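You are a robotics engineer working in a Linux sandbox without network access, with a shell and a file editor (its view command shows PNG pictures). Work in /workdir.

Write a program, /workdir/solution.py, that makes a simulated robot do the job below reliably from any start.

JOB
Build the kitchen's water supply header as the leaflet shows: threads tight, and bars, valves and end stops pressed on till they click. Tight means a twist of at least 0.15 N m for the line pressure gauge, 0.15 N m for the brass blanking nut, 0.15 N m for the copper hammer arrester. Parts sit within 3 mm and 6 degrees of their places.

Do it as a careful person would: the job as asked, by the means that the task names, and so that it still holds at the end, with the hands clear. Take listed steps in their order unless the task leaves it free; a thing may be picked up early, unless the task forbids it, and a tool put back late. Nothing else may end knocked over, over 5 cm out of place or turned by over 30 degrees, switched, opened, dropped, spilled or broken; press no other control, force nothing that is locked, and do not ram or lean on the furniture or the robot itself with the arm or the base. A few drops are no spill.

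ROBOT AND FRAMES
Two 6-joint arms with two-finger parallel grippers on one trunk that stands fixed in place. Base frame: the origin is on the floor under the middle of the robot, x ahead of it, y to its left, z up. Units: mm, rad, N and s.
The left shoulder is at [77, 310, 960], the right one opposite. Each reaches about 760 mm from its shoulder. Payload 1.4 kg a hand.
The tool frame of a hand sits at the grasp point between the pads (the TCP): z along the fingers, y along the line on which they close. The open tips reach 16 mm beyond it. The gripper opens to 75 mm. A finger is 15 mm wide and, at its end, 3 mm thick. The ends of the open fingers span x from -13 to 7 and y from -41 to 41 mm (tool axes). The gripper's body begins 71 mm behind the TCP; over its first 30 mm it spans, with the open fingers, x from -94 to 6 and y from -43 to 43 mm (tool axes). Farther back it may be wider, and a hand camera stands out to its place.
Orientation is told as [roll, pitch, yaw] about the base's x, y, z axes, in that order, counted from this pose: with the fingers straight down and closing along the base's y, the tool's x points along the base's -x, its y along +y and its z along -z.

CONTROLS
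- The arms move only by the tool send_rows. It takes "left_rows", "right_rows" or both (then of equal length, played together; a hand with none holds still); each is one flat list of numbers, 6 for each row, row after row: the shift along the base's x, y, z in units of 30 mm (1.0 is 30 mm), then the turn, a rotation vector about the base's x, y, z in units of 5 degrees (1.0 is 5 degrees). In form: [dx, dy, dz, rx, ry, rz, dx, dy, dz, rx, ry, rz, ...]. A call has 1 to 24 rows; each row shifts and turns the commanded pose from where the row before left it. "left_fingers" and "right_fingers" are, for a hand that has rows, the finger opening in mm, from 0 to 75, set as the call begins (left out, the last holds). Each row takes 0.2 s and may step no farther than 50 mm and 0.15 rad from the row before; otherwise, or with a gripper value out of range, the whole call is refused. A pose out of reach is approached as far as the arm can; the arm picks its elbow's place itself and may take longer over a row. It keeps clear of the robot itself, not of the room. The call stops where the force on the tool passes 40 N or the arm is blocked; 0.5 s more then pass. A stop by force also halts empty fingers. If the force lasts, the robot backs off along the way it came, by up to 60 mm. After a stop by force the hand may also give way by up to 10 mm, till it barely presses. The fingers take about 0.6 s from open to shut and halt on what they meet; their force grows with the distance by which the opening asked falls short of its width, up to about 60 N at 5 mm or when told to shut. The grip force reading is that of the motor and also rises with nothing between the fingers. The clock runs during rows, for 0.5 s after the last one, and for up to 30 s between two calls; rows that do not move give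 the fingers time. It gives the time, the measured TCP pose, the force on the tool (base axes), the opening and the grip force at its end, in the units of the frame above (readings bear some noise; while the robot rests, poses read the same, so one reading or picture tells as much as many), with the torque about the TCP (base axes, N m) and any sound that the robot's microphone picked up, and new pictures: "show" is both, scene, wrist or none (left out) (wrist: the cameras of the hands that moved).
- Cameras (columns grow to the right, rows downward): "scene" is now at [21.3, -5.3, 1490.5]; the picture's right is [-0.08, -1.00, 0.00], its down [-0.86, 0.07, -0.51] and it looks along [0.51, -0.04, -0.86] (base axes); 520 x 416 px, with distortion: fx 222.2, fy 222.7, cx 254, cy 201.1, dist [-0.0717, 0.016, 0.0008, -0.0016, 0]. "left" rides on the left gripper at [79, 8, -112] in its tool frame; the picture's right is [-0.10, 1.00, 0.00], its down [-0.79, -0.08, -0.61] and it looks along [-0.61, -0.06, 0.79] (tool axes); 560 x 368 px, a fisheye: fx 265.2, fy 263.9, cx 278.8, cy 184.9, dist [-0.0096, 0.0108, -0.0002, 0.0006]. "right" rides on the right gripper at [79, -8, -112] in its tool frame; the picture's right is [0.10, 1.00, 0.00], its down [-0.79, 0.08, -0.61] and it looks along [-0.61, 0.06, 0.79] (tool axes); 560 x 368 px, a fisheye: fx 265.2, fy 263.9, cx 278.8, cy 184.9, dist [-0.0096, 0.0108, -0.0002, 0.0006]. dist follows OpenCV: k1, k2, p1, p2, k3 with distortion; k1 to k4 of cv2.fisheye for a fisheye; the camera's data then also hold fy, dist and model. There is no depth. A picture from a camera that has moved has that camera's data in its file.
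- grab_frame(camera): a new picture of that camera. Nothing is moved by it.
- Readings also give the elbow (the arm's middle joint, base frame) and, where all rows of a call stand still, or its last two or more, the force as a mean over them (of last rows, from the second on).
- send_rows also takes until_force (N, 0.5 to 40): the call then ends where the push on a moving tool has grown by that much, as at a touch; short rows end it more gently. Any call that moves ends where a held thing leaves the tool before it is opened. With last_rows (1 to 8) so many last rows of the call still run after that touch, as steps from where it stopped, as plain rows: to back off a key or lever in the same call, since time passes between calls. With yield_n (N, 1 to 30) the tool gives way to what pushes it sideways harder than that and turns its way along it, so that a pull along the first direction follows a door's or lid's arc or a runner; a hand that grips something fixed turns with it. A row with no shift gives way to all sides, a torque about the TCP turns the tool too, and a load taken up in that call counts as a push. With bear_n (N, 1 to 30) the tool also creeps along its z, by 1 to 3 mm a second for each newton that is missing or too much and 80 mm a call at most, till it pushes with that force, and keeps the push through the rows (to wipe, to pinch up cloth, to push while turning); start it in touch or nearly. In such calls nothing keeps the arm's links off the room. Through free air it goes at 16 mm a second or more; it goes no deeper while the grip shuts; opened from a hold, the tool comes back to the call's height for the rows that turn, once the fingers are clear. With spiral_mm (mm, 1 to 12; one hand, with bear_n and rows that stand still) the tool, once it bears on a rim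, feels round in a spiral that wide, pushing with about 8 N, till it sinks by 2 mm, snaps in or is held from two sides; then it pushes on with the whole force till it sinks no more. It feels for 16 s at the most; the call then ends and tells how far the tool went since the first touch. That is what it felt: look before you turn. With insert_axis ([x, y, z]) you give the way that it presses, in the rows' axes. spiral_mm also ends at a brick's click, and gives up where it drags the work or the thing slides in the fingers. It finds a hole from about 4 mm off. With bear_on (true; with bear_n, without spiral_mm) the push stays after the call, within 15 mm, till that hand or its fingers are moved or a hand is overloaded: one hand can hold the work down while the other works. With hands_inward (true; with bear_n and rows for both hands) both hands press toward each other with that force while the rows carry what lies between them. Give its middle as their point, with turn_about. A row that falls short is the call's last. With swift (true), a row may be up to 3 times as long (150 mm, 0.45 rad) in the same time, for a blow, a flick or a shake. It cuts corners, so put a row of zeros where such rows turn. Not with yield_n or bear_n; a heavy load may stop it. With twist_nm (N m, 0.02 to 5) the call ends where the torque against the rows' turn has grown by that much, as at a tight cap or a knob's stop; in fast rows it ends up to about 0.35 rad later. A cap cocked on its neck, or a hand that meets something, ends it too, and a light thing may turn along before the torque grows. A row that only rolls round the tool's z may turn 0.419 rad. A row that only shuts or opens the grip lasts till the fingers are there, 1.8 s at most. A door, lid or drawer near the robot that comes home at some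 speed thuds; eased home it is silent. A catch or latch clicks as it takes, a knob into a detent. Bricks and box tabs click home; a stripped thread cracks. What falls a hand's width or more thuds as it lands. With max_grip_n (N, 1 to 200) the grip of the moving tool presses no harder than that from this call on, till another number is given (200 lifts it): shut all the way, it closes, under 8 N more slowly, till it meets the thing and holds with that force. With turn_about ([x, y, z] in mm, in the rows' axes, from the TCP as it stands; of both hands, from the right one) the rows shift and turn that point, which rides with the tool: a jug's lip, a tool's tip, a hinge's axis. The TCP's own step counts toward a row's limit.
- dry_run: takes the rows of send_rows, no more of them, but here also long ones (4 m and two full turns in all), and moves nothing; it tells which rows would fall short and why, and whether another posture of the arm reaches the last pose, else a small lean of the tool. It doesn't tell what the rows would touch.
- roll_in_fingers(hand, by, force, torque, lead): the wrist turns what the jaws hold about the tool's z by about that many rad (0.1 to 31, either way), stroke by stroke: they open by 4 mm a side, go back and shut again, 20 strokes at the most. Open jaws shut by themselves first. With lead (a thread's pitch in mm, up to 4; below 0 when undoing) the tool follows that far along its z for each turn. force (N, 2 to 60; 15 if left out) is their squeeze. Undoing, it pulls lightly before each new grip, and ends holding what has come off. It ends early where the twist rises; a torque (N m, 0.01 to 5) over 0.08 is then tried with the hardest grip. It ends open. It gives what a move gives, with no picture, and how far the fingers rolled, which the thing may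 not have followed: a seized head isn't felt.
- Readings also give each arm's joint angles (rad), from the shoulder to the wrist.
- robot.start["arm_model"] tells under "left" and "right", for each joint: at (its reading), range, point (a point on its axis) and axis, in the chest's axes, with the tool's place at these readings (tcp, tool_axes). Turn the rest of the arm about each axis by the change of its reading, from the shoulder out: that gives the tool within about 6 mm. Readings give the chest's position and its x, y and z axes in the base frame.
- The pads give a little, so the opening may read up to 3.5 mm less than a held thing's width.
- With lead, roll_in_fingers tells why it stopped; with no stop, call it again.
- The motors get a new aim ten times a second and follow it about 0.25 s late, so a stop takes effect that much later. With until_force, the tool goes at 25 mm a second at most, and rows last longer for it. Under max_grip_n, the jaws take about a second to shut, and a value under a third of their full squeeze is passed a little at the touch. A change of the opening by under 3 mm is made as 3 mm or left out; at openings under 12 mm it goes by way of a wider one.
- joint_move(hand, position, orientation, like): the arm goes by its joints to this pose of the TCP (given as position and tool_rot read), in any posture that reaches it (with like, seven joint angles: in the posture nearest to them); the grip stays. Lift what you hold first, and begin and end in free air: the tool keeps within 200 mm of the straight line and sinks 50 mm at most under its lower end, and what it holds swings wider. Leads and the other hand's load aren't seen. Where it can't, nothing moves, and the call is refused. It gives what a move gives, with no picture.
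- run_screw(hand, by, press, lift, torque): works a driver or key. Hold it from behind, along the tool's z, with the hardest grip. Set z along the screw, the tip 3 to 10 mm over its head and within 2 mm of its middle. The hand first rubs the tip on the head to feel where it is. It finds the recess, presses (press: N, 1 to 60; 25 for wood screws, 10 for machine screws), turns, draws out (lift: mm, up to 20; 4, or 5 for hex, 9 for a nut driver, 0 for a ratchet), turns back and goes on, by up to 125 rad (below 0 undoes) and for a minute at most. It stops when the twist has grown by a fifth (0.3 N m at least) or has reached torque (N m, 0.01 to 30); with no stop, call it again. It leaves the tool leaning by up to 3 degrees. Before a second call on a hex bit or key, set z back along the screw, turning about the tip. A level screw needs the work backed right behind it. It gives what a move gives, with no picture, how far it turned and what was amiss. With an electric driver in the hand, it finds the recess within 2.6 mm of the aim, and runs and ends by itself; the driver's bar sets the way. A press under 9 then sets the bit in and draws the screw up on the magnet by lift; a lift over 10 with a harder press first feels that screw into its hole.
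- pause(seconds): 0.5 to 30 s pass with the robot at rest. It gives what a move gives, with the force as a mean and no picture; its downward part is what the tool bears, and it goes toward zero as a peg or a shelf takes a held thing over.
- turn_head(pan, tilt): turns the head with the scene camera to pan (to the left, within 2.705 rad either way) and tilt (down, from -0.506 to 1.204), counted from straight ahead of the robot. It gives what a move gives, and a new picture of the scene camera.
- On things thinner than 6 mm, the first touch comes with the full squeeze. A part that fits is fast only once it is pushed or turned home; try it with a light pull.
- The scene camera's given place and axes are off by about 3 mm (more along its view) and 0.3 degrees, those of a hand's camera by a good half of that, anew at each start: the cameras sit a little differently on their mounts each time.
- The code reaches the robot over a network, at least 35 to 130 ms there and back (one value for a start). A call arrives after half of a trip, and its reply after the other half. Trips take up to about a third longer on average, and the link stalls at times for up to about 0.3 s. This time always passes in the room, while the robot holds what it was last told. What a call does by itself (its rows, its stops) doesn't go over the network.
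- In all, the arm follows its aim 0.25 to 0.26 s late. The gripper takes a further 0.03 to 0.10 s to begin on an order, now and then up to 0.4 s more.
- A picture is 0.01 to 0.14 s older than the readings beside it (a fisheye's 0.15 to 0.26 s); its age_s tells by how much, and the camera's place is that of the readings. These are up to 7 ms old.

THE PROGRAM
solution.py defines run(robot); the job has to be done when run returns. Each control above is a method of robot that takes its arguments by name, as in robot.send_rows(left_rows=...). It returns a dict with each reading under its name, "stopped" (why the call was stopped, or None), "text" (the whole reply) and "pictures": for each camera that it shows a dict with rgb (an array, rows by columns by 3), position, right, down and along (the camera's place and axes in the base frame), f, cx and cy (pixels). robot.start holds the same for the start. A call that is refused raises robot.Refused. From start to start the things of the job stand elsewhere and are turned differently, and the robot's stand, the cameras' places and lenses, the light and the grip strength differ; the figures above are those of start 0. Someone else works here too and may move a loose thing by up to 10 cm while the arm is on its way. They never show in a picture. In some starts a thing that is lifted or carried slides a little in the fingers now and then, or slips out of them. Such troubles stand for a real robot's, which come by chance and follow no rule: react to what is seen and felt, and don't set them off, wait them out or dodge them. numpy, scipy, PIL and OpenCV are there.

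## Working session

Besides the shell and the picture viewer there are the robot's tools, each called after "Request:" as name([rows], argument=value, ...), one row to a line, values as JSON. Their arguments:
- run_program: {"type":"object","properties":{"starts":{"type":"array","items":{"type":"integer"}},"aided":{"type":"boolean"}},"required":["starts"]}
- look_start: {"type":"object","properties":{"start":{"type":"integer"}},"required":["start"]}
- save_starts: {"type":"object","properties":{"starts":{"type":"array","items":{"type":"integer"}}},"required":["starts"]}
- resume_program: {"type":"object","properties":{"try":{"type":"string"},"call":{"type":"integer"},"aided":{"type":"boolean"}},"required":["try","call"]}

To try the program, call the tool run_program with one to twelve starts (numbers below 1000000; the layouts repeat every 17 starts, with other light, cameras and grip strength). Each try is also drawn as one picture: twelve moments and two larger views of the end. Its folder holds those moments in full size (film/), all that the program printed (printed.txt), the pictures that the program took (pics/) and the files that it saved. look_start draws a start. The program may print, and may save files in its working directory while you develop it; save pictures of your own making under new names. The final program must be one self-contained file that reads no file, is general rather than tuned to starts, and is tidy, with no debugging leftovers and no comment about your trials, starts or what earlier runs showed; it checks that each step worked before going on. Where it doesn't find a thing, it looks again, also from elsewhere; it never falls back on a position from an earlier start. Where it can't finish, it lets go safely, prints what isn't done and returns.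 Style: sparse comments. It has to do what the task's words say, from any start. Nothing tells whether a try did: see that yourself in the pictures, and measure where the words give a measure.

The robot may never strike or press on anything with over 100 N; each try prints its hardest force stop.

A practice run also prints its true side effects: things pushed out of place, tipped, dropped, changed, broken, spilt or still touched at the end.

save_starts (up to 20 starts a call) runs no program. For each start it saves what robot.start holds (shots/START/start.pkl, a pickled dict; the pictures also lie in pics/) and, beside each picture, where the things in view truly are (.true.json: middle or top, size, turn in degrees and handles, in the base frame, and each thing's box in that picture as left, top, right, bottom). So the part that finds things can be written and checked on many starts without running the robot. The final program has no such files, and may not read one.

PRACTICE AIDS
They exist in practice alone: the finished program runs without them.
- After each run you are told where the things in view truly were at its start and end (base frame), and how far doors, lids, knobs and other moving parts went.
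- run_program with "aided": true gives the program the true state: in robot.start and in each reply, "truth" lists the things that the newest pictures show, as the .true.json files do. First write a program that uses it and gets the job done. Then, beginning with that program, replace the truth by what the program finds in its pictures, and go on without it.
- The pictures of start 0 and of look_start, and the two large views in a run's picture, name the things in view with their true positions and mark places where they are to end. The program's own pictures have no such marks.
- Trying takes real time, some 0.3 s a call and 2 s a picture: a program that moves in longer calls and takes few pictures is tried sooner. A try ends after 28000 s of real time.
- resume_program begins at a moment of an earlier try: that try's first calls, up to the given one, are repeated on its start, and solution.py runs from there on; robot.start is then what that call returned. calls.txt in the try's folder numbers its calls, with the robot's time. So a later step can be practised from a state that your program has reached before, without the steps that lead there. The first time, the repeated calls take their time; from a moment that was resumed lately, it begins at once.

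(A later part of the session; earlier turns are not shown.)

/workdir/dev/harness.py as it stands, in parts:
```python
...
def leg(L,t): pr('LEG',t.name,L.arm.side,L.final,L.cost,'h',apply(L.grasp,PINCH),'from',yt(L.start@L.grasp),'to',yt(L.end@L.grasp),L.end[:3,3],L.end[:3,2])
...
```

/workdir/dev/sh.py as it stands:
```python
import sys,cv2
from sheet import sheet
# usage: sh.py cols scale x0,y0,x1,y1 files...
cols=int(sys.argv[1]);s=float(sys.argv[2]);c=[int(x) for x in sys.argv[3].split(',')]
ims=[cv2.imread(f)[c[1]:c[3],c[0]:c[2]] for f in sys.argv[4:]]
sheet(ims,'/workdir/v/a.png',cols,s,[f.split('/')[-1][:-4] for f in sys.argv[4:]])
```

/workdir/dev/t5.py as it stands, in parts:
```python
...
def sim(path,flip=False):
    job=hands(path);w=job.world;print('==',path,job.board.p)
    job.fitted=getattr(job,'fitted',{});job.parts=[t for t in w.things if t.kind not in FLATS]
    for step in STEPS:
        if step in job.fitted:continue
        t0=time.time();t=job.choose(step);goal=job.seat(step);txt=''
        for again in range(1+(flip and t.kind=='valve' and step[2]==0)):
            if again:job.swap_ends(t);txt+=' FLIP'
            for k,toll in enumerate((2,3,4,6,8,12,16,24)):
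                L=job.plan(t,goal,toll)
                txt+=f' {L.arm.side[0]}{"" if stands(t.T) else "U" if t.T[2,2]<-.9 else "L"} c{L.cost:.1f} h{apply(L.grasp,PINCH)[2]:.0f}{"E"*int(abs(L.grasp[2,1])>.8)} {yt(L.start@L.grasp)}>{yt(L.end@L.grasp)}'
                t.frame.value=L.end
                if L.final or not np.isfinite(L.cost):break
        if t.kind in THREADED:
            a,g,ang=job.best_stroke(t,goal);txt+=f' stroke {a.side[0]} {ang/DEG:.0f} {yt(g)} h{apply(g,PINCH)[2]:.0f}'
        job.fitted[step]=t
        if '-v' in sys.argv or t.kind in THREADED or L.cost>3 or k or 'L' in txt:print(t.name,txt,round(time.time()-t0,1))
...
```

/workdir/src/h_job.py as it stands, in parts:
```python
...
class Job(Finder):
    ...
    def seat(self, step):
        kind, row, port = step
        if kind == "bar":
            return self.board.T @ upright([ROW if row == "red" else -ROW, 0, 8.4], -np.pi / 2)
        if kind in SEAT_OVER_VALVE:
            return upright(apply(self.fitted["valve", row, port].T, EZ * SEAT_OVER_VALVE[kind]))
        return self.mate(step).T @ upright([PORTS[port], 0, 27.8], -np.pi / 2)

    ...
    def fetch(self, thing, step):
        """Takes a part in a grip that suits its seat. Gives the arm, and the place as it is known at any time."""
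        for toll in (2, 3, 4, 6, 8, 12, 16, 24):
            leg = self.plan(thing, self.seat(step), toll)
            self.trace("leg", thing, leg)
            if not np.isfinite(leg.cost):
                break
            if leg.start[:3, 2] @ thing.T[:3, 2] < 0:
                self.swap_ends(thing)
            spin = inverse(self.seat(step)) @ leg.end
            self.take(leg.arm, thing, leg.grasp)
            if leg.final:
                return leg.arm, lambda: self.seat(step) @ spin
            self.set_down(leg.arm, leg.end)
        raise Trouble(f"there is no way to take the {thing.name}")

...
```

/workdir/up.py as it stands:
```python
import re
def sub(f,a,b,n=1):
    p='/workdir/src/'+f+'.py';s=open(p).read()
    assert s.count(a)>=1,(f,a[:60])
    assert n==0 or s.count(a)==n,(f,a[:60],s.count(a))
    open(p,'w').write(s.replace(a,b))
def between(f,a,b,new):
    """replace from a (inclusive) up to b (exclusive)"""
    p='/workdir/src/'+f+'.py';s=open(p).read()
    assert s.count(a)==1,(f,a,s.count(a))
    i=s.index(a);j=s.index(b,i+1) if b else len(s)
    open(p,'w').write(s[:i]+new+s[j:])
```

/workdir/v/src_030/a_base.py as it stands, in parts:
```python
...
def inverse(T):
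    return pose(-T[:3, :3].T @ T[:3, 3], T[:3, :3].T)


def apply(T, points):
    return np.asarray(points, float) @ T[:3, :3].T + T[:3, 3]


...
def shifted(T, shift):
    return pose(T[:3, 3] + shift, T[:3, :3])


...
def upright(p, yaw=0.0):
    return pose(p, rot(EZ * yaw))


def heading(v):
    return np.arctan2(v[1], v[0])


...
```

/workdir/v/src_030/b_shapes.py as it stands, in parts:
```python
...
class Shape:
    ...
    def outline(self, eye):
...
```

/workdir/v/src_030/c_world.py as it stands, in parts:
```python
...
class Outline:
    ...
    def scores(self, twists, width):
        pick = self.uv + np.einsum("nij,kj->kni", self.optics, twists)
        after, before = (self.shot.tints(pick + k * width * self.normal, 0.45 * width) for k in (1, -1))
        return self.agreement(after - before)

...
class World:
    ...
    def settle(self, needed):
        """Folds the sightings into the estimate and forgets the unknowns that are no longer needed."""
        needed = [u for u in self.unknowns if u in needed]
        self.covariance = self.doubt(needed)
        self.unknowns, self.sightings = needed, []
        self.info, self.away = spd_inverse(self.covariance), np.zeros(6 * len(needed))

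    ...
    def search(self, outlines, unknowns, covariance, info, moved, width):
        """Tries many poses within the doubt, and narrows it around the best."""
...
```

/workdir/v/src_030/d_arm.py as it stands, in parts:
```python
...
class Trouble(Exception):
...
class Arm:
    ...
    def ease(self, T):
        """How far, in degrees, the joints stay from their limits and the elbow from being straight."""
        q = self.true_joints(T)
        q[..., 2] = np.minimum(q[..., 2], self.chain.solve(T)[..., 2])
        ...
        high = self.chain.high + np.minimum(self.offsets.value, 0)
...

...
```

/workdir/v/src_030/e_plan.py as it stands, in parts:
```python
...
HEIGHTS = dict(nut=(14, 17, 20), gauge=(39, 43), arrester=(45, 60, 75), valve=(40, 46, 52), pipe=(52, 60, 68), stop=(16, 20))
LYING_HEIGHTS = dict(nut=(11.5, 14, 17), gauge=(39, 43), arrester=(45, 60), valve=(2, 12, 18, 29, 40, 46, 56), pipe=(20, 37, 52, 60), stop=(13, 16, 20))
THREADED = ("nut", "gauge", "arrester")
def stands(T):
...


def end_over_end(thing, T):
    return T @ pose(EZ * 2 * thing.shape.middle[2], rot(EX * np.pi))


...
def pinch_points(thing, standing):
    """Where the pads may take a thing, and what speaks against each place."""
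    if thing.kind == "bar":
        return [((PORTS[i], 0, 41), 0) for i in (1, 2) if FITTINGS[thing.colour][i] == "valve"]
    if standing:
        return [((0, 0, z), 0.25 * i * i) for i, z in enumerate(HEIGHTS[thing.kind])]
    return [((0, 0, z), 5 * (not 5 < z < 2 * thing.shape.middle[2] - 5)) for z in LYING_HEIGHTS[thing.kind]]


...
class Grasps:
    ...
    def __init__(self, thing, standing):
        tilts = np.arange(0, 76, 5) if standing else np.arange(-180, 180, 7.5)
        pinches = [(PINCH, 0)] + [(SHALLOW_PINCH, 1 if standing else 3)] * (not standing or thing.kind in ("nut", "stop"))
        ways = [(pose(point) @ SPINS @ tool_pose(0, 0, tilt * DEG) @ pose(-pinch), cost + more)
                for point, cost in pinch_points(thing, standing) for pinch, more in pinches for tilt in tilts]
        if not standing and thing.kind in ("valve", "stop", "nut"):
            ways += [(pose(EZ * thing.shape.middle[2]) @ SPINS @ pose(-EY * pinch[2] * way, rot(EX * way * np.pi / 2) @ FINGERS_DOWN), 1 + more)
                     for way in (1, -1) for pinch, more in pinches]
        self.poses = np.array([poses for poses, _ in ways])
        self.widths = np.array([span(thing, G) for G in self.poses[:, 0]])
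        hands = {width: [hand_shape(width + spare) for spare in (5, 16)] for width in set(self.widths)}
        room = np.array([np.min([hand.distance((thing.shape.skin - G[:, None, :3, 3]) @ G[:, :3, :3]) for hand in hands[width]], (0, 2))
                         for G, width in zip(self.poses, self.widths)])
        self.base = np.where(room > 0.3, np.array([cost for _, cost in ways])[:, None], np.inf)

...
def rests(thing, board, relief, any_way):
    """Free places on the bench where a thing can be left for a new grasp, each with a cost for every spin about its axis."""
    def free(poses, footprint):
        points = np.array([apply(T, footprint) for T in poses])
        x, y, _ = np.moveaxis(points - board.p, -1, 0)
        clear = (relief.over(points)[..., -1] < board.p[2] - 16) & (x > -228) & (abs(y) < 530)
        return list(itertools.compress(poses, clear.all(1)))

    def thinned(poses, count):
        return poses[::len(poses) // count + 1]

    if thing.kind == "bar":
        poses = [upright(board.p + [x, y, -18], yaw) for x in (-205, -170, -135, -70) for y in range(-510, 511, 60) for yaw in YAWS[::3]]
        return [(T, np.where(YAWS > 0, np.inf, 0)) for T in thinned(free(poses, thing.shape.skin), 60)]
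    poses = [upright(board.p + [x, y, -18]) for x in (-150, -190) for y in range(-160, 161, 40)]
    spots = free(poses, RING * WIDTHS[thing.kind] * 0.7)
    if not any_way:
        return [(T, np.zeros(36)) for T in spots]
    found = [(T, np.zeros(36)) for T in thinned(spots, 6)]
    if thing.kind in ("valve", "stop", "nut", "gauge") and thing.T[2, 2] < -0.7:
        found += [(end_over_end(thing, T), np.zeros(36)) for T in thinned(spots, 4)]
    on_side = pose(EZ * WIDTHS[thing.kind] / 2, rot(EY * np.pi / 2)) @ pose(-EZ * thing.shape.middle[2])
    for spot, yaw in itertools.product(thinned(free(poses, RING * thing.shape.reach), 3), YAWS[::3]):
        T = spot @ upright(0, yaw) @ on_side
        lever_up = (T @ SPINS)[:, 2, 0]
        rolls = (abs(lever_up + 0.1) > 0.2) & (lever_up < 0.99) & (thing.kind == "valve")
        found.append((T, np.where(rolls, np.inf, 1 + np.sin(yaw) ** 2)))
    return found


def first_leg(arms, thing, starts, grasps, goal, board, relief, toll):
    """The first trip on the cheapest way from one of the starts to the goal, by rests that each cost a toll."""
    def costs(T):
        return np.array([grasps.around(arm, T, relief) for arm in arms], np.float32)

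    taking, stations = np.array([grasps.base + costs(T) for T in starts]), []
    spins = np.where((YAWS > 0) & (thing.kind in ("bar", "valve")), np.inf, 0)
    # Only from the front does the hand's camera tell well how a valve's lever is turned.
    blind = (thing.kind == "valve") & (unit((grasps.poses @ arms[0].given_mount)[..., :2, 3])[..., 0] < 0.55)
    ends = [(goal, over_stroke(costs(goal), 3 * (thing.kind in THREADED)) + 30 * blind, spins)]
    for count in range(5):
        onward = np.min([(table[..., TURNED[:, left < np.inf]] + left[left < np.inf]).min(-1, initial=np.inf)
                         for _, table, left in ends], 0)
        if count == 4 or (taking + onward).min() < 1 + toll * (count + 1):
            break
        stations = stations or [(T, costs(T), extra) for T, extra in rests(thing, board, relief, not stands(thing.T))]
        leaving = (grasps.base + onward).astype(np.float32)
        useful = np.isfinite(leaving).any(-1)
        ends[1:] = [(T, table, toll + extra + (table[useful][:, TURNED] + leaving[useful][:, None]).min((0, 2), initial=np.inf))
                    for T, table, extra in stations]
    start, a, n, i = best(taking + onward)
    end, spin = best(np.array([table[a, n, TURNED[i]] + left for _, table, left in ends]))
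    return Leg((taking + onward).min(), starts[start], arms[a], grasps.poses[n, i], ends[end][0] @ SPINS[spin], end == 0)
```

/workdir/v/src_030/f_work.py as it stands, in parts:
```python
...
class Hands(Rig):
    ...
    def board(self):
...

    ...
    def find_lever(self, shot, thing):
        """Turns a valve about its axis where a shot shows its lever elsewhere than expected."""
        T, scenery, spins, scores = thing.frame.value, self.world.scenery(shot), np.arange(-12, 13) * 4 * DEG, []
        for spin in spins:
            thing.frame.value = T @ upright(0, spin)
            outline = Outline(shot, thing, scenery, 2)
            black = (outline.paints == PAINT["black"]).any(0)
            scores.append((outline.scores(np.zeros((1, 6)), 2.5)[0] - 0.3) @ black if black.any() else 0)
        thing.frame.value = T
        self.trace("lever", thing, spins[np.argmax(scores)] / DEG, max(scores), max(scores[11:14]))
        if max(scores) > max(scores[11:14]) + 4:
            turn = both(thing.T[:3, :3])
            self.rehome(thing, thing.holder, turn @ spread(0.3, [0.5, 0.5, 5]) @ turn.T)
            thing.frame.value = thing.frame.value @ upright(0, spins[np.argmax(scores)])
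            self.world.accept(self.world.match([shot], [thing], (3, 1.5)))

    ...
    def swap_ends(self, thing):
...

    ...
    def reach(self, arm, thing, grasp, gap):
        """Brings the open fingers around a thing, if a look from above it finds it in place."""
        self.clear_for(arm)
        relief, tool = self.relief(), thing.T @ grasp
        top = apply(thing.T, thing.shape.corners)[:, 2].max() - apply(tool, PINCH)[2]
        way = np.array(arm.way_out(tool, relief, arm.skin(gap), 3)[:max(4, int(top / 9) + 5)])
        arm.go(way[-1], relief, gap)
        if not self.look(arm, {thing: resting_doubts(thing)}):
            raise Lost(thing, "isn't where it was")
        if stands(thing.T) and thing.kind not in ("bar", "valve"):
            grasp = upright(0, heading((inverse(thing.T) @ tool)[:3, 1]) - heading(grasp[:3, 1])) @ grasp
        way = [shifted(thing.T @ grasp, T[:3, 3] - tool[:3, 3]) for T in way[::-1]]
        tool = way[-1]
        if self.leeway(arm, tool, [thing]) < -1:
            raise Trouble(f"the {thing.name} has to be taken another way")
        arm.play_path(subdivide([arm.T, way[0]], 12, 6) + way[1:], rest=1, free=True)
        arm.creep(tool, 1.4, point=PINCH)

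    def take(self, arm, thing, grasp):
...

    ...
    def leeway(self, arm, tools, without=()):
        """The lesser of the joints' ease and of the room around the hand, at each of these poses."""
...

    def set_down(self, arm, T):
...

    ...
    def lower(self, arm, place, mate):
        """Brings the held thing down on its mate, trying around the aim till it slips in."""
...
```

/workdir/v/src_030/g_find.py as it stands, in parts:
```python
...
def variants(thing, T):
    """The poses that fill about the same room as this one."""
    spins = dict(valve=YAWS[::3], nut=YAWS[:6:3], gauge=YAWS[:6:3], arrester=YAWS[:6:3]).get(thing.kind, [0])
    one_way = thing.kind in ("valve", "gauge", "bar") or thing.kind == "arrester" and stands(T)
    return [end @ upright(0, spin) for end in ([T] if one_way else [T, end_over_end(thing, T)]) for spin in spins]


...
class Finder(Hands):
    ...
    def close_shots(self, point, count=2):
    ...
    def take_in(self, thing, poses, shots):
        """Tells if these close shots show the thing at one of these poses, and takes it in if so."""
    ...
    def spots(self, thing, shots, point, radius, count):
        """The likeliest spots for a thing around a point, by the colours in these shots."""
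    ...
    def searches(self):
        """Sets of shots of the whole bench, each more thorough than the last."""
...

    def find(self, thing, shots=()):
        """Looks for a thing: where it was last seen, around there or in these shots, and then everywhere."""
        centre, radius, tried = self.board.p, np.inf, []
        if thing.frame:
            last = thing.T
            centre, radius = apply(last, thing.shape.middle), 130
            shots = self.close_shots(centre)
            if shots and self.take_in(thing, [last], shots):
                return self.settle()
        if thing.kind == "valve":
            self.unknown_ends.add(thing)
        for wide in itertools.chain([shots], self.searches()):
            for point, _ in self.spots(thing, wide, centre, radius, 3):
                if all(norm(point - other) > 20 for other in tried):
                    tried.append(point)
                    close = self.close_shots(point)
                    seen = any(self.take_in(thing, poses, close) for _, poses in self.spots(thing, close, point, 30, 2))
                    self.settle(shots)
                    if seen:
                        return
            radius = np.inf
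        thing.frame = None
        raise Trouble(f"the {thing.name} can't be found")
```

View /workdir/v/a.png

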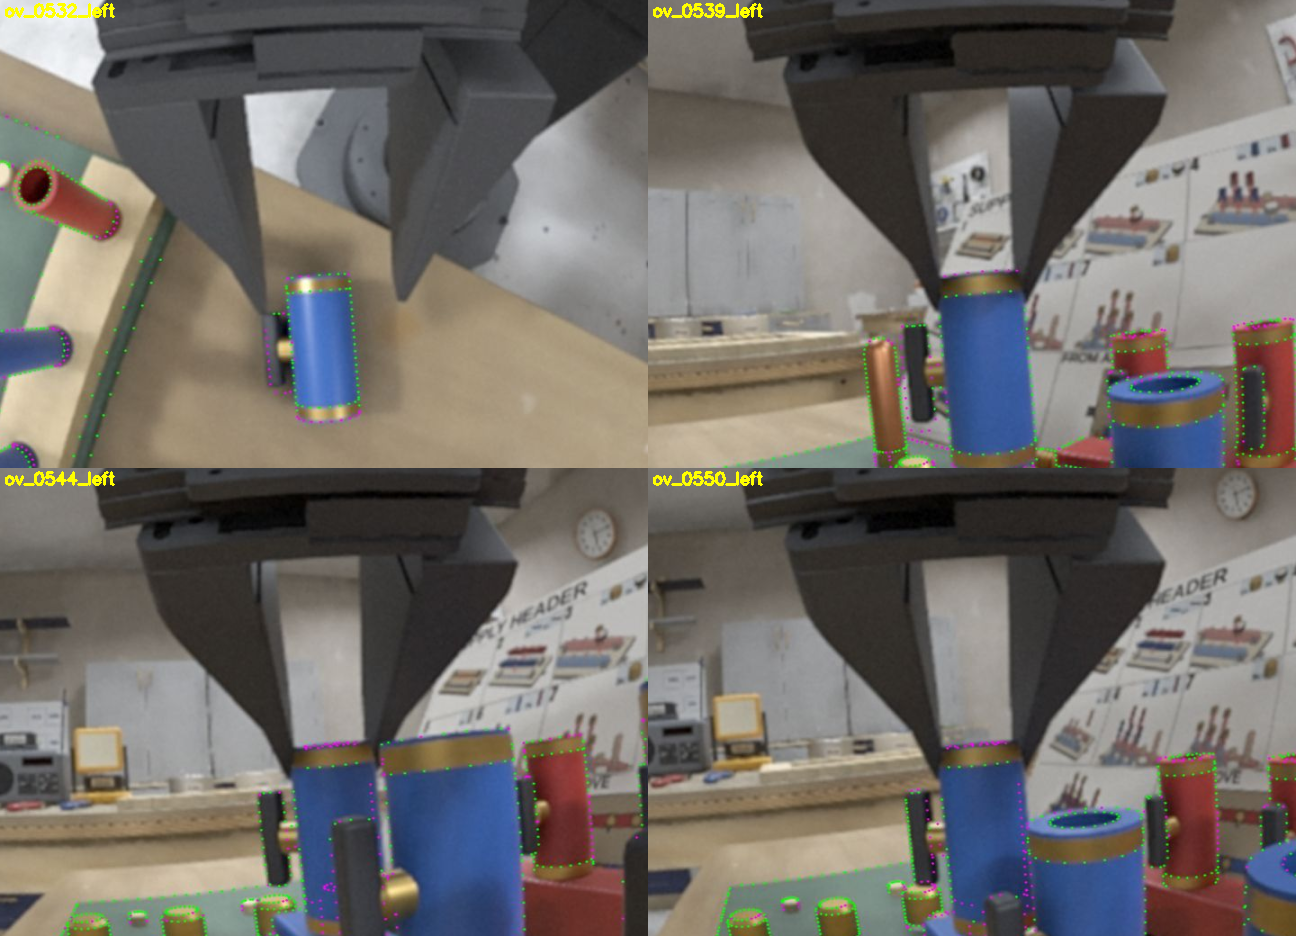

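```bash
cd /workdir; python3 - <<'E'
from up import *
sub('e_plan','''        lever_up = (T @ SPINS)[:, 2, 0]
        rolls = (abs(lever_up + 0.1) > 0.2) & (lever_up < 0.99) & (thing.kind == "valve")''','''        rolls = (abs((T @ SPINS)[:, 2, 0] + 0.17) > 0.2) & (thing.kind == "valve")''')
sub('e_plan','valve=(2, 12, 18, 29, 40, 46, 56)','valve=(2, 4.4, 15, 29, 40, 46, 50, 53.6, 56)')
sub('e_plan','''5 * (not 5 < z < 2 * thing.shape.middle[2] - 5)) for z''','''2 * (not 3 < z < 2 * thing.shape.middle[2] - 3)) for z''')
sub('e_plan','(SHALLOW_PINCH, 1 if standing else 3)','(SHALLOW_PINCH, 1 if standing else 2)')
sub('e_plan','[..., 0] < 0.55)','[..., 0] < 0.72)')
sub('e_plan','''def end_over_end(thing, T):''','''def lies(T):
    return abs(T[2, 2]) < 0.7


def spin_between(A, B):
    """The turn about a thing's axis that brings one grasp of it nearest to another."""
    M = B[:3, :3] @ A[:3, :3].T
    return upright(0, np.arctan2(M[1, 0] - M[0, 1], M[0, 0] + M[1, 1]))


def would_roll(thing, T):
    """A valve that lies free rolls till its lever is level or lower."""
    return thing.kind == "valve" and not thing.holder and lies(T) and 0.15 < T[2, 0] < 0.75


def end_over_end(thing, T):''')
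sub('f_work','''        if stands(thing.T) and thing.kind not in ("bar", "valve"):
            grasp = upright(0, heading((inverse(thing.T) @ tool)[:3, 1]) - heading(grasp[:3, 1])) @ grasp
        way = [shifted(thing.T @ grasp, T[:3, 3] - tool[:3, 3]) for T in way[::-1]]
        tool = way[-1]
        if self.leeway(arm, tool, [thing]) < -1:
            raise Trouble(f"the {thing.name} has to be taken another way")
''','''        if thing.kind != "bar" and (thing.kind != "valve" or lies(thing.T)):
            grasp = spin_between(grasp, inverse(thing.T) @ tool) @ grasp
        way = [shifted(thing.T @ grasp, T[:3, 3] - tool[:3, 3]) for T in way[::-1]]
        tool = way[-1]
        if self.leeway(arm, tool, [thing]) < -1:
            raise Trouble(f"the {thing.name} has to be taken another way")
        way = [T for T in way if arm.ease(T) > -3]
''')
sub('f_work','''            scores.append((outline.scores(np.zeros((1, 6)), 2.5)[0] - 0.3) @ black if black.any() else 0)''','''            likely = black.any() and (spin == 0 or not would_roll(thing, thing.T))
            scores.append((outline.scores(np.zeros((1, 6)), 2.5)[0] - 0.3) @ black if likely else 0)''')
sub('g_find','''    return [end @ upright(0, spin) for end in ([T] if one_way else [T, end_over_end(thing, T)]) for spin in spins]''','''    poses = [end @ upright(0, spin) for end in ([T] if one_way else [T, end_over_end(thing, T)]) for spin in spins]
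    return [T for T in poses if not would_roll(thing, T)]''')
between('g_find','    def find(self, thing, shots=()):',None,'''    def search(self, thing, shots, centre, radius):
        """Examines the likeliest spots for a thing: around the centre in these shots, and then everywhere."""
        tried = []
        for wide in itertools.chain([shots], self.searches()):
            for point, _ in self.spots(thing, wide, centre, radius, 3):
                if all(norm(point - other) > 20 for other in tried):
                    tried.append(point)
                    close = self.close_shots(point)
                    seen = any(self.take_in(thing, poses, close) for _, poses in self.spots(thing, close, point, 30, 2))
                    self.settle(shots)
                    if seen:
                        return
            radius = np.inf
        thing.frame = None
        raise Trouble(f"the {thing.name} can't be found")

    def find(self, thing, shots=()):
        """Looks for a thing, first where it was last seen."""
        axis = np.zeros(3)
        if thing.frame:
            last = thing.T
            axis, centre = last[:3, 2], apply(last, thing.shape.middle)
            shots = self.close_shots(centre)
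            if not (shots and self.take_in(thing, [last], shots)):
                self.search(thing, shots, centre, 130)
        else:
            self.search(thing, shots, self.board.p, np.inf)
        # A valve looks alike at both ends; they are still known if it has only rolled or been shifted.
        if thing.kind == "valve" and abs(thing.T[:3, 2] @ axis) < 0.85:
            self.unknown_ends.add(thing)
        elif thing.kind == "valve" and thing.T[:3, 2] @ axis < 0:
            self.swap_ends(thing)
        self.settle(shots)
''')
sub('h_job','''            spin = inverse(self.seat(step)) @ leg.end
            self.take(leg.arm, thing, leg.grasp)
            if leg.final:
                return leg.arm, lambda: self.seat(step) @ spin
            self.set_down(leg.arm, leg.end)''','''            end, seat = leg.end, self.seat(step)
            self.take(leg.arm, thing, leg.grasp)
            if thing.kind != "bar" and (thing.kind != "valve" or not leg.final and not lies(end)):
                end = end @ spin_between(inverse(thing.frame.value), leg.grasp)
            if leg.final:
                return leg.arm, lambda: self.seat(step) @ inverse(seat) @ end
            self.set_down(leg.arm, end)''')
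E
cd dev; sed -i 's/if again:job.swap_ends(t);/if again:t.frame.value=goal;job.unknown_ends.discard(t);job.swap_ends(t);/' t5.py; (timeout 560 python3 t5.py -f 030_start102/ck_stock.pkl 030_start114/ck_stock.pkl 030_start22/ck_stock.pkl 030_start19/ck_stock.pkl > /tmp/a.txt 2>&1 &) ; timeout 560 python3 t5.py -f 030_start116/ck_stock.pkl 030_start108/ck_stock.pkl 030_start21/ck_stock.pkl 030_start111/ck_stock.pkl > /tmp/b.txt 2>&1; sleep 15; cat /tmp/a.txt /tmp/b.txt | grep -E "==|valve|stop|Error" | cut -c1-260
```

```text
== 030_start116/ck_stock.pkl [581.98  50.66 757.33]
red valve  r c2.7 h40 (-23, 20)>(120, 20) l c0.5 h40 (-110, 45)>(-10, 45) 1.5
red valve  rL c3.3 h54 (-52, -32)>(120, 45) l c0.5 h40 (-110, 40)>(10, 40) FLIP lU c12.7 h2 (-80, 75)>(-120, -15, 10) lL c6.1 h57 (60, -30)>(10, 60) l c0.4 h40 (-100, 40)>(-20, 40) 26.9
blue valve  r c2.7 h40 (65, 50)>(10, 50) l c0.2 h40 (20, 20)>(-20, 20) FLIP lU c11.4 h1 (-90, 60)>(60, -30) lL c5.9 h57 (-120, -30)>(10, 60) l c0.2 h40 (-90, 20)>(-10, 20) 21.0
stop  lL c2.4 h20 (-6, 13)>(90, -75) 0.4
== 030_start108/ck_stock.pkl [588.1   -0.27 757.45]
red valve  rL c9.4 h53 (13, -4, 11)>(80, 68) l c0.5 h40 (-60, 40)>(-20, 40) FLIP lU c12.6 h2 (-80, 75)>(30, -15, 10) lL c6.3 h57 (-150, -30)>(0, 60) l c0.5 h40 (-110, 40)>(-20, 40) 26.5
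blue valve  r c2.1 h40 (66, 65)>(-20, 65) FLIP lU c11.4 h2 (-90, 75)>(30, -15) lL c6.1 h57 (-150, -30)>(30, 60) l c0.3 h40 (-80, 25)>(-20, 25) 17.6
== 030_start21/ck_stock.pkl [540.58 -46.23 757.49]
red valve  rL c6.1 h57 (-79, -30, 12)>(90, 60) l c0.4 h40 (-40, 35)>(-30, 35) FLIP lU c11.9 h2 (-90, 75)>(60, -15) lL c6.1 h57 (-120, -30)>(10, 60) l c0.4 h40 (-100, 35)>(-20, 35) 27.4
blue valve  r c0.9 h40 (65, 55)>(-30, 55) FLIP lU c11.5 h1 (-90, 60)>(60, -30) lL c5.9 h57 (-120, -30)>(10, 60) l c0.3 h40 (-70, 20)>(10, 20) 18.8
== 030_start111/ck_stock.pkl [584.73  50.07 757.39]
red valve  r c2.6 h40 (82, 0)>(-50, 0) l c0.5 h40 (-50, 40)>(-20, 40) 3.5
red valve  r c2.7 h40 (41, 25)>(-30, 25) l c0.4 h40 (-10, 40)>(-20, 40) FLIP lU c12.6 h2 (-80, 75)>(-120, -15, 10) lL c6.0 h57 (60, -30)>(10, 60) l c0.4 h40 (-100, 40)>(-20, 40) 17.5
blue valve  r c2.6 h40 (56, 45)>(30, 45) l c0.2 h40 (30, 20)>(-30, 20) FLIP lU c11.6 h2 (-90, 75)>(60, -15) lL c5.9 h57 (-120, -30)>(10, 60) l c0.2 h40 (-90, 20)>(-10, 20) 17.9
stop  lL c9.9 h15 (-1, 38, 4)>(-30, 38) rL c2.0 h13 (-30, -15)>(30, 75) 2.6
```

```bash
cd /workdir; python3 - <<'E'
from up import *
sub('e_plan','valve=(2, 4.4, 15, 29, 40, 46, 50, 53.6, 56)','valve=(2, 15, 29, 40, 46, 53.6, 56)')
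sub('e_plan','''2 * (not 3 < z < 2 * thing.shape.middle[2] - 3)) for z''','''float(not 3 < z < 2 * thing.shape.middle[2] - 3)) for z''')
E
cat /tmp/a.txt | grep -E "==|valve|stop|Error" | cut -c1-260; cd dev; (timeout 300 python3 mock.py 025_start74/ck_stock.pkl 2>&1 | tail -3 | cut -c1-200 > /tmp/a.txt &); timeout 560 python3 t5.py -f 030_start102/ck_stock.pkl 030_start114/ck_stock.pkl | grep -E "==|valve|stop|Error" | cut -c1-260; cat /tmp/a.txt
```

```text
== 030_start102/ck_stock.pkl [537.35  -0.23 757.39]
red valve  r c2.6 h40 (-24, 20)>(120, 20) l c0.4 h40 (-110, 40)>(-10, 40) 1.3
red valve  lL c5.3 h47 (-52, 49)>(-130, -52) l c0.4 h40 (-90, 30)>(-20, 30) FLIP lU c11.1 h2 (-90, 75)>(60, -15) lL c6.0 h57 (-120, -30)>(20, 60) l c0.4 h40 (-80, 30)>(-10, 30) 19.0
blue valve  r c0.8 h40 (70, 60)>(-20, 60) FLIP lU c11.0 h2 (-90, 75)>(60, -15) lL c5.9 h57 (-120, -30)>(10, 60) l c0.2 h40 (-80, 15)>(0, 15) 13.7
== 030_start114/ck_stock.pkl [586.53  -0.71 757.38]
red valve  rL c11.6 h29E (-2, 16)>(120, -20) lL c5.4 h56 (-150, -38)>(-90, 52) l c0.5 h40 (-10, 40)>(-30, 40) FLIP lU c13.6 h15 (-30, 45)>(-10, 45) lU c13.2 h2 (-90, 53)>(-120, -38) lL c7.4 h54 (-120, 30)>(-130, -60) l c0.5 h40 (-80, 40)>(-20, 40) 30.5
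blue valve  rL c13.0 h29E (-1, 38)>(90, 50) lL c6.0 h55 (0, 45)>(-130, -45) l c0.3 h40 (-70, 25)>(-20, 25) FLIP lU c10.9 h2 (-90, 75)>(30, -15) lL c6.0 h57 (-150, -30)>(30, 60) l c0.3 h40 (-70, 25)>(-10, 25) 24.1
== 030_start102/ck_stock.pkl [537.35  -0.23 757.39]
nut  l c2.2 h17 (-80, 45)>(-20, 45) stroke r 90 (70, 50) h17 0.4
gauge  r c0.2 h39 (54, 25)>(70, 25) stroke r 120 (90, 20) h39 0.2
red valve  r c2.6 h40 (-24, 20)>(120, 20) l c0.4 h40 (-110, 40)>(-10, 40) 1.7
red valve  lL c5.3 h47 (-52, 49)>(-130, -52) l c0.4 h40 (-90, 30)>(-20, 30) FLIP lU c11.6 h2 (-90, 75)>(60, -15) lL c6.0 h57 (-120, -30)>(20, 60) l c0.4 h40 (-80, 30)>(-10, 30) 30.7
blue valve  r c0.8 h40 (70, 60)>(-20, 60) FLIP lU c11.5 h2 (-90, 75)>(60, -15) lL c5.9 h57 (-120, -30)>(10, 60) l c0.2 h40 (-80, 15)>(0, 15) 23.0
arrester  l c1.7 h75 (53, 50)>(-20, 50) stroke r 90 (70, 40) h45 0.2
== 030_start114/ck_stock.pkl [586.53  -0.71 757.38]
nut  l c1.7 h17 (-56, 55)>(0, 55) stroke r 90 (70, 55) h20 0.3
gauge  r c0.4 h39 (35, 35)>(50, 35) stroke r 120 (80, 35) h39 0.2
red valve  rL c12.1 h29E (-2, 16)>(90, -10) lL c6.2 h55 (0, 45)>(70, -45) l c0.5 h40 (-30, 40)>(-20, 40) FLIP lU c12.8 h2 (-80, 75)>(60, -15, 10) lL c6.1 h57 (-120, -30)>(10, 60) l c0.5 h40 (-100, 40)>(-20, 40) 35.6
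blue valve  rL c13.0 h29E (-1, 38)>(90, 50) lL c6.0 h55 (0, 45)>(-130, -45) l c0.3 h40 (-70, 25)>(-20, 25) FLIP lU c11.6 h2 (-90, 75)>(30, -15) lL c6.0 h57 (-150, -30)>(30, 60) l c0.3 h40 (-70, 25)>(-10, 25) 33.8
arrester  l c2.6 h45 (2, 25)>(0, 25) r c0.4 h45 (50, 45)>(40, 45) stroke r 90 (70, 55) h60 1.3
== 030_start22/ck_stock.pkl [540.23  99.85 757.38]
nut  l c1.6 h17 (24, 40)>(-10, 40) stroke l 90 (20, 45) h17 0.3
gauge  l c0.2 h39 (47, 25)>(-30, 25) stroke l 120 (30, 35) h39 0.2
red valve  r c2.5 h40 (-85, 10)>(100, 10) l c0.3 h40 (-100, 30)>(-20, 30) 1.3
red valve  rL c5.7 h56 (35, 30, -10)>(150, -60) l c0.4 h40 (-110, 30)>(20, 30) FLIP lU c12.6 h1 (-80, 67)>(-120, -23, 10) lL c6.0 h57 (60, -30)>(0, 60) l c0.3 h40 (-80, 30)>(10, 30) 24.5
blue valve  r c2.4 h40 (56, 25)>(0, 25) l c0.2 h40 (30, 10)>(-10, 10) FLIP lU c11.5 h1 (-90, 60)>(60, -30) lL c5.9 h57 (-120, -30)>(20, 60) l c0.2 h40 (-70, 10)>(0, 10) 19.6
arrester  l c0.4 h45 (11, 40)>(0, 40) stroke r 90 (80, 55) h45 0.2
== 030_start19/ck_stock.pkl [537.32  49.23 757.37]
nut  l c1.4 h17 (90, 35)>(-10, 35) stroke l 90 (20, 45) h17 0.4
gauge  r c0.2 h39 (54, 24)>(60, 25) stroke r 120 (90, 25) h39 0.2
red valve  rL c5.0 h57 (-99, -30)>(20, 60) l c0.3 h40 (-80, 30)>(-10, 30) FLIP lU c12.6 h2 (-80, 75)>(60, -15, 10) lL c6.0 h57 (-120, -30)>(10, 60) l c0.4 h40 (-90, 30)>(-10, 30) 26.9
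blue valve  r c1.0 h40 (75, 60)>(-10, 60) FLIP lU c11.5 h3 (80, -45)>(-60, 45) rL c5.9 h57 (-60, -30)>(20, 60) l c0.2 h40 (-90, 10)>(-10, 10) 19.0
arrester  l c0.7 h60 (-32, 45)>(-10, 45) stroke r 90 (70, 45) h45 0.2
```

```bash
cd /workdir; for r in runs/030_*; do echo "== $r: lower attempts:" $(grep -E " lower " $r/log.txt | awk '{for(i=1;i<=NF;i++) if($i ~ /^\[/){print $(i-2),$(i-1); break}}' | grep -vE " 0$" | sort | uniq | tr '\n' ','); done | cut -c1-250; grep -hE "out of reach|leant|cocked|crack|thud" runs/030_*/log.txt | cut -c1-150 | head -20; grep -hE " screw " runs/030_*/log.txt | awk '{k=$4; if ($7==1) print k,$5,$6,$9}' | tr '\n' ';' | cut -c1-1500
```

```text
== runs/030_start102: lower attempts: stop 1,valve 1,
== runs/030_start108: lower attempts: valve 1,
== runs/030_start111: lower attempts: bar 1,gauge 1,gauge 2,valve 1,
== runs/030_start114: lower attempts: bar 1,pipe 1,
== runs/030_start116: lower attempts: bar 1,bar 2,gauge 1,pipe 1,
== runs/030_start19: lower attempts: stop 1,
== runs/030_start21: lower attempts: pipe 1,pipe 2,pipe 3,pipe 4,pipe 5,pipe 6,stop 1,
== runs/030_start22: lower attempts: gauge 1,pipe 1,pipe 2,pipe 3,pipe 4,pipe 5,pipe 6,pipe 7,pipe 8,pipe 9,valve 1,
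  #567  ['left hand out of reach, approached as far as the arm can: row 1 (row 1: joint 6 at its end (1 is at the shoulder); short by 3.0 mm and 0.017
nut 24 -0.7 1.4;nut 25 0.3 1.4;gauge 12 -0.2 0.8;gauge 13 -0.1 0.8;arrester 16 -0.4 1.2;arrester 17 -0.3 1.2;nut 24 -0.1 1.6;nut 25 -0.0 1.6;gauge 12 0.1 1.0;gauge 13 0.0 1.0;arrester 16 -0.2 1.2;arrester 17 -0.2 1.2;nut 36 0.2 1.5;nut 37 0.4 1.5;gauge 12 -0.0 0.9;gauge 13 0.0 0.9;arrester 16 -0.1 1.5;arrester 17 -0.2 1.5;nut 24 0.2 1.6;nut 25 -0.0 1.6;gauge 12 0.2 1.2;gauge 13 0.0 1.2;arrester 16 0.1 1.3;arrester 17 0.1 1.3;nut 36 -0.7 2.1;nut 37 -1.0 2.1;gauge 12 -0.2 2.3;gauge 13 -0.2 2.3;arrester 16 0.6 2.1;arrester 17 0.5 2.1;nut 24 0.6 1.2;nut 25 0.6 1.2;gauge 12 -0.3 1.2;gauge 13 -0.4 1.2;arrester 16 -0.6 1.2;arrester 17 -0.2 1.2;nut 24 0.2 1.2;nut 25 0.2 1.2;gauge 12 -0.5 0.7;gauge 13 -0.7 0.7;arrester 12 -0.3 1.3;arrester 13 -1.2 1.3;nut 24 0.5 1.4;nut 25 0.6 1.4;gauge 12 0.1 1.3;gauge 13 -0.0 1.3;arrester 16 -0.6 1.4;arrester 17 -0.5 1.4;
```

```bash
cd /workdir; python3 - <<'E'
import re,glob
for r in sorted(glob.glob('runs/030_*')):
    tw=[];o=[]
    for l in open(r+'/log.txt'):
        if ' turn ' in l:
            m=re.search(r'\] (-?[\d.]+) (-?[\d.]+) \[',l);tw.append(float(m.group(2)))
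        if ' screw ' in l:
            p=l.split()
            if p[6]=='1':o.append(f"{p[3][:3]} f{p[8]}:"+','.join(map(str,tw[-3:])))
            tw=[]
    print(r[5:],' | '.join(o))
E
grep -B3 -A32 -m1 "lower .* pipe 2" runs/030_start22/log.txt | cut -c1-175 | grep -v "look .* pipe.*inhand.*XXX" | head -60
```

```text
030_start102 nut f1.4:3.7,2.9,8.3 | nut f1.4:3.8 | gau f0.8:2.8,3.1,14.3 | gau f0.8:13.0 | arr f1.2:2.3,2.8,7.2 | arr f1.2:4.8
030_start108 nut f1.6:3.6,3.5,5.6 | nut f1.6:2.9,6.8 | gau f1.0:3.2,3.3,15.2 | gau f1.0:5.3 | arr f1.2:1.9,3.9,7.2 | arr f1.2:5.1
030_start111 nut f1.5:3.2,4.1,7.2 | nut f1.5:4.2 | gau f0.9:3.1,3.2,16.6 | gau f0.9:14.2 | arr f1.5:3.5,4.3,7.3 | arr f1.5:5.0
030_start114 nut f1.6:2.7,3.4,7.6 | nut f1.6:8.2 | gau f1.2:2.7,2.8,17.4 | gau f1.2:16.0 | arr f1.3:3.5,3.6,9.4 | arr f1.3:5.2
030_start116 nut f2.1:2.6,3.0,8.0 | nut f2.1:4.9 | gau f2.3:3.0,3.7,13.6 | gau f2.3:11.4 | arr f2.1:2.5,3.6,9.0 | arr f2.1:8.4
030_start19 nut f1.2:2.5,4.5,5.9 | nut f1.2:2.9,11.3 | gau f1.2:4.0,3.8,15.2 | gau f1.2:10.4 | arr f1.2:3.5,3.8,7.0 | arr f1.2:3.5
030_start21 nut f1.2:3.2,2.9,7.8 | nut f1.2:11.9 | gau f0.7:2.7,3.4,13.1 | gau f0.7:9.3 | arr f1.3:3.6,4.7,10.1 | arr f1.3:7.5
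030_start22 nut f1.4:2.3,3.5,6.8 | nut f1.4:4.9 | gau f1.3:2.6,3.4,13.3 | gau f1.3:12.0 | arr f1.4:3.2,4.2,5.7 | arr f1.4:4.9
  #864 look blue pipe q [52, 51, 51] [489.3 127.7 851. ] [-0.5 -0.6 57.3] inhand [ 0.1  0.1 50.1] (-47, 38) err [ 2.8 -2.2 -1.5] tilt 1
  #864 t=1584.8 lower blue pipe 1 [-0.  0.  0.] [ 0.2  0.1 20.5 -0.2 -0.8 -2.7]
  #867 look blue pipe q [53, 52, 38] [489.3 127.4 862.1] [ 0.  -0.5 60.3] inhand [ 0.4 -0.2 50. ] (-50, 38) err [ 2.1 -1.7 -0.4] tilt 1
  #870 t=1592.7 lower blue pipe 2 [ 0.5 -0.1  0. ] [-0.4 -0.2 20.3 -0.2  0.1 -0.4]
  #871 look blue pipe q [53, 55, 47] [488.4 127.2 851.1] [-0.3 -0.2 59.3] inhand [ 0.4 -0.2 50. ] (-50, 38) err [ 2.2 -1.7 -0.4] tilt 2
  #871 t=1592.7 lower blue pipe 2 [ 0.5 -0.1  0. ] [-0.7 -0.4 20.6 -0.2 -0.3 -0.7]
  #874 look blue pipe q [52, 52, 55] [487.7 127.3 862.3] [-0.7 -0.4 58. ] inhand [ 0.5 -0.4 50. ] (-48, 37) err [ 2.2 -2.4 -1.2] tilt 2
  #879 t=1602.1 lower blue pipe 3 [-0.8  0.4  0. ] [-0.6  0.1 20.4 -0.   0.1 -0.1]
  #880 look blue pipe q [51, 51, 51] [487.6 127.6 851.2] [ 0.3 -0.1 61.6] inhand [ 0.7 -0.4 49.9] (-50, 37) err [ 1.7 -2.6 -0.3] tilt 2
  #880 t=1602.1 lower blue pipe 3 [-0.8  0.4  0. ] [-1.5  0.  20.7  0.3  0.1  1.6]
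  #883 look blue pipe q [46, 48, 39] [488.5 127.9 860.6] [ 0.1 -0.5 61.4] inhand [ 0.6 -0.3 50. ] (-50, 37) err [ 2.3 -2.3 -0.9] tilt 2
  #885 t=1609.2 lower blue pipe 4 [ 0.7 -0.8  0. ] [-1.  -0.2 20.5 -0.1  0.4 -0.1]
  #886 look blue pipe q [48, 51, 42] [488.  127.6 851. ] [ 0.1  0.  60.7] inhand [ 0.6 -0.3 50. ] (-50, 37) err [ 2.1 -2.4 -0.5] tilt 3
  #886 t=1609.2 lower blue pipe 4 [ 0.7 -0.8  0. ] [-1.1  0.1 20.5  0.1  0.1  0.7]
  #889 look blue pipe q [49, 50, 49] [489.6 127.5 861.8] [ 0.1 -0.3 60.1] inhand [ 0.7 -0.5 49.9] (-49, 37) err [ 1.5 -2.6 -0.7] tilt 3
  #893 t=1617.8 lower blue pipe 5 [-0.1  1.2  0. ] [-1.1  1.8 20.8  0.   0.1 -0. ]
  #894 look blue pipe q [50, 52, 36] [487.6 128.8 851.2] [ 0.2 -0.1 60.2] inhand [ 0.7 -0.4 50. ] (-50, 36) err [ 1.6 -2.3 -1.3] tilt 3
  #894 t=1617.8 lower blue pipe 5 [-0.1  1.2  0. ] [-1.5  1.3 20.7  0.2 -0.   0.2]
  #897 look blue pipe q [46, 47, 51] [490.3 129.2 863. ] [ 0.1 -0.1 60. ] inhand [ 0.7 -0.3 50. ] (-50, 36) err [ 2.2 -1.9 -0.5] tilt 3
  #902 t=1627.4 lower blue pipe 6 [-0.8 -1.5  0. ] [-0.9 -1.1 20.5 -0.  -0.  -0.1]
  #903 look blue pipe q [48, 49, 49] [487.9 126.5 851.2] [ 0.  -0.3 60.5] inhand [ 0.6 -0.3 50. ] (-50, 36) err [ 1.7 -2.6 -1.3] tilt 3
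  #903 t=1627.4 lower blue pipe 6 [-0.8 -1.5  0. ] [-1.2 -1.  20.7  0.1 -0.2  0.5]
  #906 look blue pipe q [48, 52, 47] [487.8 126.6 861.9] [-0.2 -0.1 58.9] inhand [ 0.5 -0.3 50. ] (-49, 36) err [ 1.7 -2.3 -0.6] tilt 3
  #910 t=1636.1 lower blue pipe 7 [1.9 1.7 0. ] [ 1.8  1.8 20.5  0.2  0.1 -0. ]
  #911 look blue pipe q [50, 51, 40] [490.1 129.8 851.1] [ 0.5  0.3 58.6] inhand [ 0.6 -0.2 50. ] (-47, 37) err [ 2.4 -2.4 -1.4] tilt 3
  #911 t=1636.1 lower blue pipe 7 [1.9 1.7 0. ] [ 1.   2.3 20.6  0.3  0.4 -1.4]
  #914 look blue pipe q [47, 48, 34] [490.7 128.6 860.8] [ 0.6  0.5 58.1] inhand [ 0.6 -0.2 50. ] (-47, 37) err [ 2.2 -2.6 -0.7] tilt 3
  #917 t=1643.9 lower blue pipe 8 [-2.7 -1.4  0. ] [-2.1 -1.1 20.5  0.1 -0.2  0.1]
  #918 look blue pipe q [47, 45, 51] [486.8 126.5 851.3] [-0.1 -0.3 60.1] inhand [ 0.7 -0.3 49.9] (-47, 37) err [ 2.5 -2.5 -1.2] tilt 3
  #918 t=1643.9 lower blue pipe 8 [-2.7 -1.4  0. ] [-2.3 -1.  20.8  0.1 -0.3  0.1]
  #921 look blue pipe q [42, 45, 43] [485.8 125.3 860.9] [-0.1 -0.1 59.9] inhand [ 0.7 -0.3 50. ] (-47, 36) err [ 1.7 -2.7 -0.6] tilt 3
  #923 t=1650.6 lower blue pipe 9 [3.3 1.1 0. ] [ 2.1 -0.1 14.  -0.3  0.4 -0.1]
  #924 look blue pipe q [47, 46, 33] [491.  127.6 844.7] [-0.   0.7 59.8] inhand [ 0.7 -0.3 50. ] (-46, 37) err [ 2.4 -2.1 -0.8] tilt 4
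  #924 t=1650.6 lower blue pipe 9 [3.3 1.1 0. ] [ 1.9  0.1 14.2 -0.3  0.5 -0.2]
  #925 t=1653.1 press blue pipe 4 [ 1.7 -0.1  2.9] [ 2.  -0.7 -0.8 -0.1 -0.4  0.1]
  #926 t=1654.5 press blue pipe 9 [ 1.7 -0.1  8.2] [ 2.1 -1.5 -0.9 -0.2 -0.4 -0. ]
```

```bash
cd /workdir; ls runs/030_start22/ov_09[01]* | tr '\n' ' '; grep -E "LEG" runs/030_start22/log.txt | grep pipe | cut -c1-150;  grep -B1 -A3 -E "lower .* pipe [0-6] " runs/030_start21/log.txt | grep -E "look|lower|LEG" | awk '/pipe 1 /{f=1} f' | head -22 | cut -c1-165; python3 dev/sh.py 2 1.6 380,200,760,560 runs/030_start22/ov_0914_left.jpg runs/030_start22/ov_0918_left.jpg
```

```text
runs/030_start22/ov_0903_left.jpg runs/030_start22/ov_0906_left.jpg runs/030_start22/ov_0911_left.jpg runs/030_start22/ov_0914_left.jpg runs/030_start22/ov_0918_left.jpg LEG red pipe left True 0.3 h [ 0.  0. 52.] from (-74, 35) to (-20, 35) [589.5 127.9 830.6] [0. 0. 1.]
LEG red pipe left True 0.6 h [ 0.  0. 52.] from (-53, 50) to (-10, 50) [589.2 188.1 830.6] [0. 0. 1.]
LEG blue pipe left True 0.3 h [ 0.  0. 52.] from (-47, 40) to (10, 40) [489.1 127.6 830.5] [0. 0. 1.]
LEG blue pipe right True 0.3 h [ 0.  0. 52.] from (-42, 35) to (40, 35) [489.6  67.5 830.6] [0. 0. 1.]
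LEG blue pipe right True 0.5 h [ 0.  0. 52.] from (45, 55) to (30, 55) [488.7 187.6 830.9] [0. 0. 1.]
  #657 t=1137.3 lower red pipe 1 [-0. -0.  0.] [ 1.   0.3 22.1 -0.2 -0.2 -0.1]
  #658 look red pipe q [59] [591.1 -15.7 851.8] [ -0.6   0.4 -31.6] inhand [-0.3  0.2 50.8] (61, 47) err [1.4 3.6 0.3] tilt 1
  #658 t=1137.3 lower red pipe 1 [-0. -0.  0.] [ 0.2 -0.1 21.3 -0.5  0.5 -1.6]
  #661 look red pipe q [59] [590.2 -15.8 862.3] [ -0.4   0.3 -33.4] inhand [-0.2  0.2 50.9] (63, 46) err [ 1.5  3.4 -0.2] tilt 1
  #666 t=1145.1 lower red pipe 2 [0.5 0.1 0. ] [ 2.1  0.3 21.7 -0.1 -0.5 -0.3]
  #667 look red pipe q [60] [593.9 -15.7 852.1] [  0.5  -1.1 -32. ] inhand [-0.2  0.2 50.8] (64, 46) err [ 2.1  4.2 -0.4] tilt 2
  #667 t=1145.1 lower red pipe 2 [0.5 0.1 0. ] [ 3.  -0.  21.5  0.2 -1.2 -2. ]
  #670 look red pipe q [59] [592.3 -14.5 866.1] [ -0.   -0.2 -32.8] inhand [-0.2  0.2 50.9] (66, 46) err [ 2.2  3.5 -0.4] tilt 2
  #676 t=1153.8 lower red pipe 3 [-0.9 -0.   0. ] [ 1.5 -0.2 21.7 -0.  -0.4  0.1]
  #677 look red pipe q [60] [593.1 -15.2 851.8] [  0.6  -0.5 -28.7] inhand [-0.6 -0.4 51. ] (65, 46) err [ 2.7  4.5 -0.7] tilt 2
  #677 t=1153.8 lower red pipe 3 [-0.9 -0.   0. ] [ 2.3  0.4 21.2  0.5 -0.6  1.3]
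  #680 look red pipe q [65] [591.4 -14.9 862.8] [  0.5  -0.3 -29.2] inhand [-0.6 -0.6 50.9] (65, 46) err [ 3.1  3.8 -0.7] tilt 2
  #685 t=1161.5 lower red pipe 4 [ 1.  -0.3  0. ] [ 3.3  0.1 21.4  0.3 -0.7 -0.1]
  #686 look red pipe q [61] [594.  -14.9 851.9] [  0.4  -0.2 -30.8] inhand [-0.7 -0.8 50.9] (66, 46) err [ 2.8  4.9 -0.6] tilt 2
  #686 t=1161.5 lower red pipe 4 [ 1.  -0.3  0. ] [ 3.2  0.8 21.4  0.3 -0.3 -0.8]
  #689 look red pipe q [60] [591.9 -17.  862.7] [ -0.6   0.2 -30.9] inhand [-0.6 -0.8 51. ] (66, 46) err [ 2.1  4.4 -0.9] tilt 1
  #692 t=1168.1 lower red pipe 5 [-0.7  0.9  0. ] [-0.3  2.5 21.3  0.3 -0.   0. ]
  #693 look red pipe q [63] [591.1 -13.1 851.9] [  0.3   0.  -29.7] inhand [-0.6 -1.  50.9] (65, 46) err [ 3.1  4.7 -0.6] tilt 2
  #693 t=1168.1 lower red pipe 5 [-0.7  0.9  0. ] [ 0.3  2.6 21.3  0.3 -0.1  0.3]
  #696 look red pipe q [65] [591.  -15.6 862.4] [ -0.5   0.1 -30.2] inhand [-0.7 -1.3 50.8] (66, 47) err [ 3.2  4.7 -0.1] tilt 2
  #700 t=1175.1 lower red pipe 6 [ 0.2 -1.7  0. ] [-1.5 -2.6  8.  -0.4  0.8  0. ]
  #701 look red pipe q [62] [589.6 -16.4 838.4] [ -0.9   1.  -29.4] inhand [-1.1 -2.2 50.9] (66, 47) err [ 3.4  5.1 -0.1] tilt 1
```

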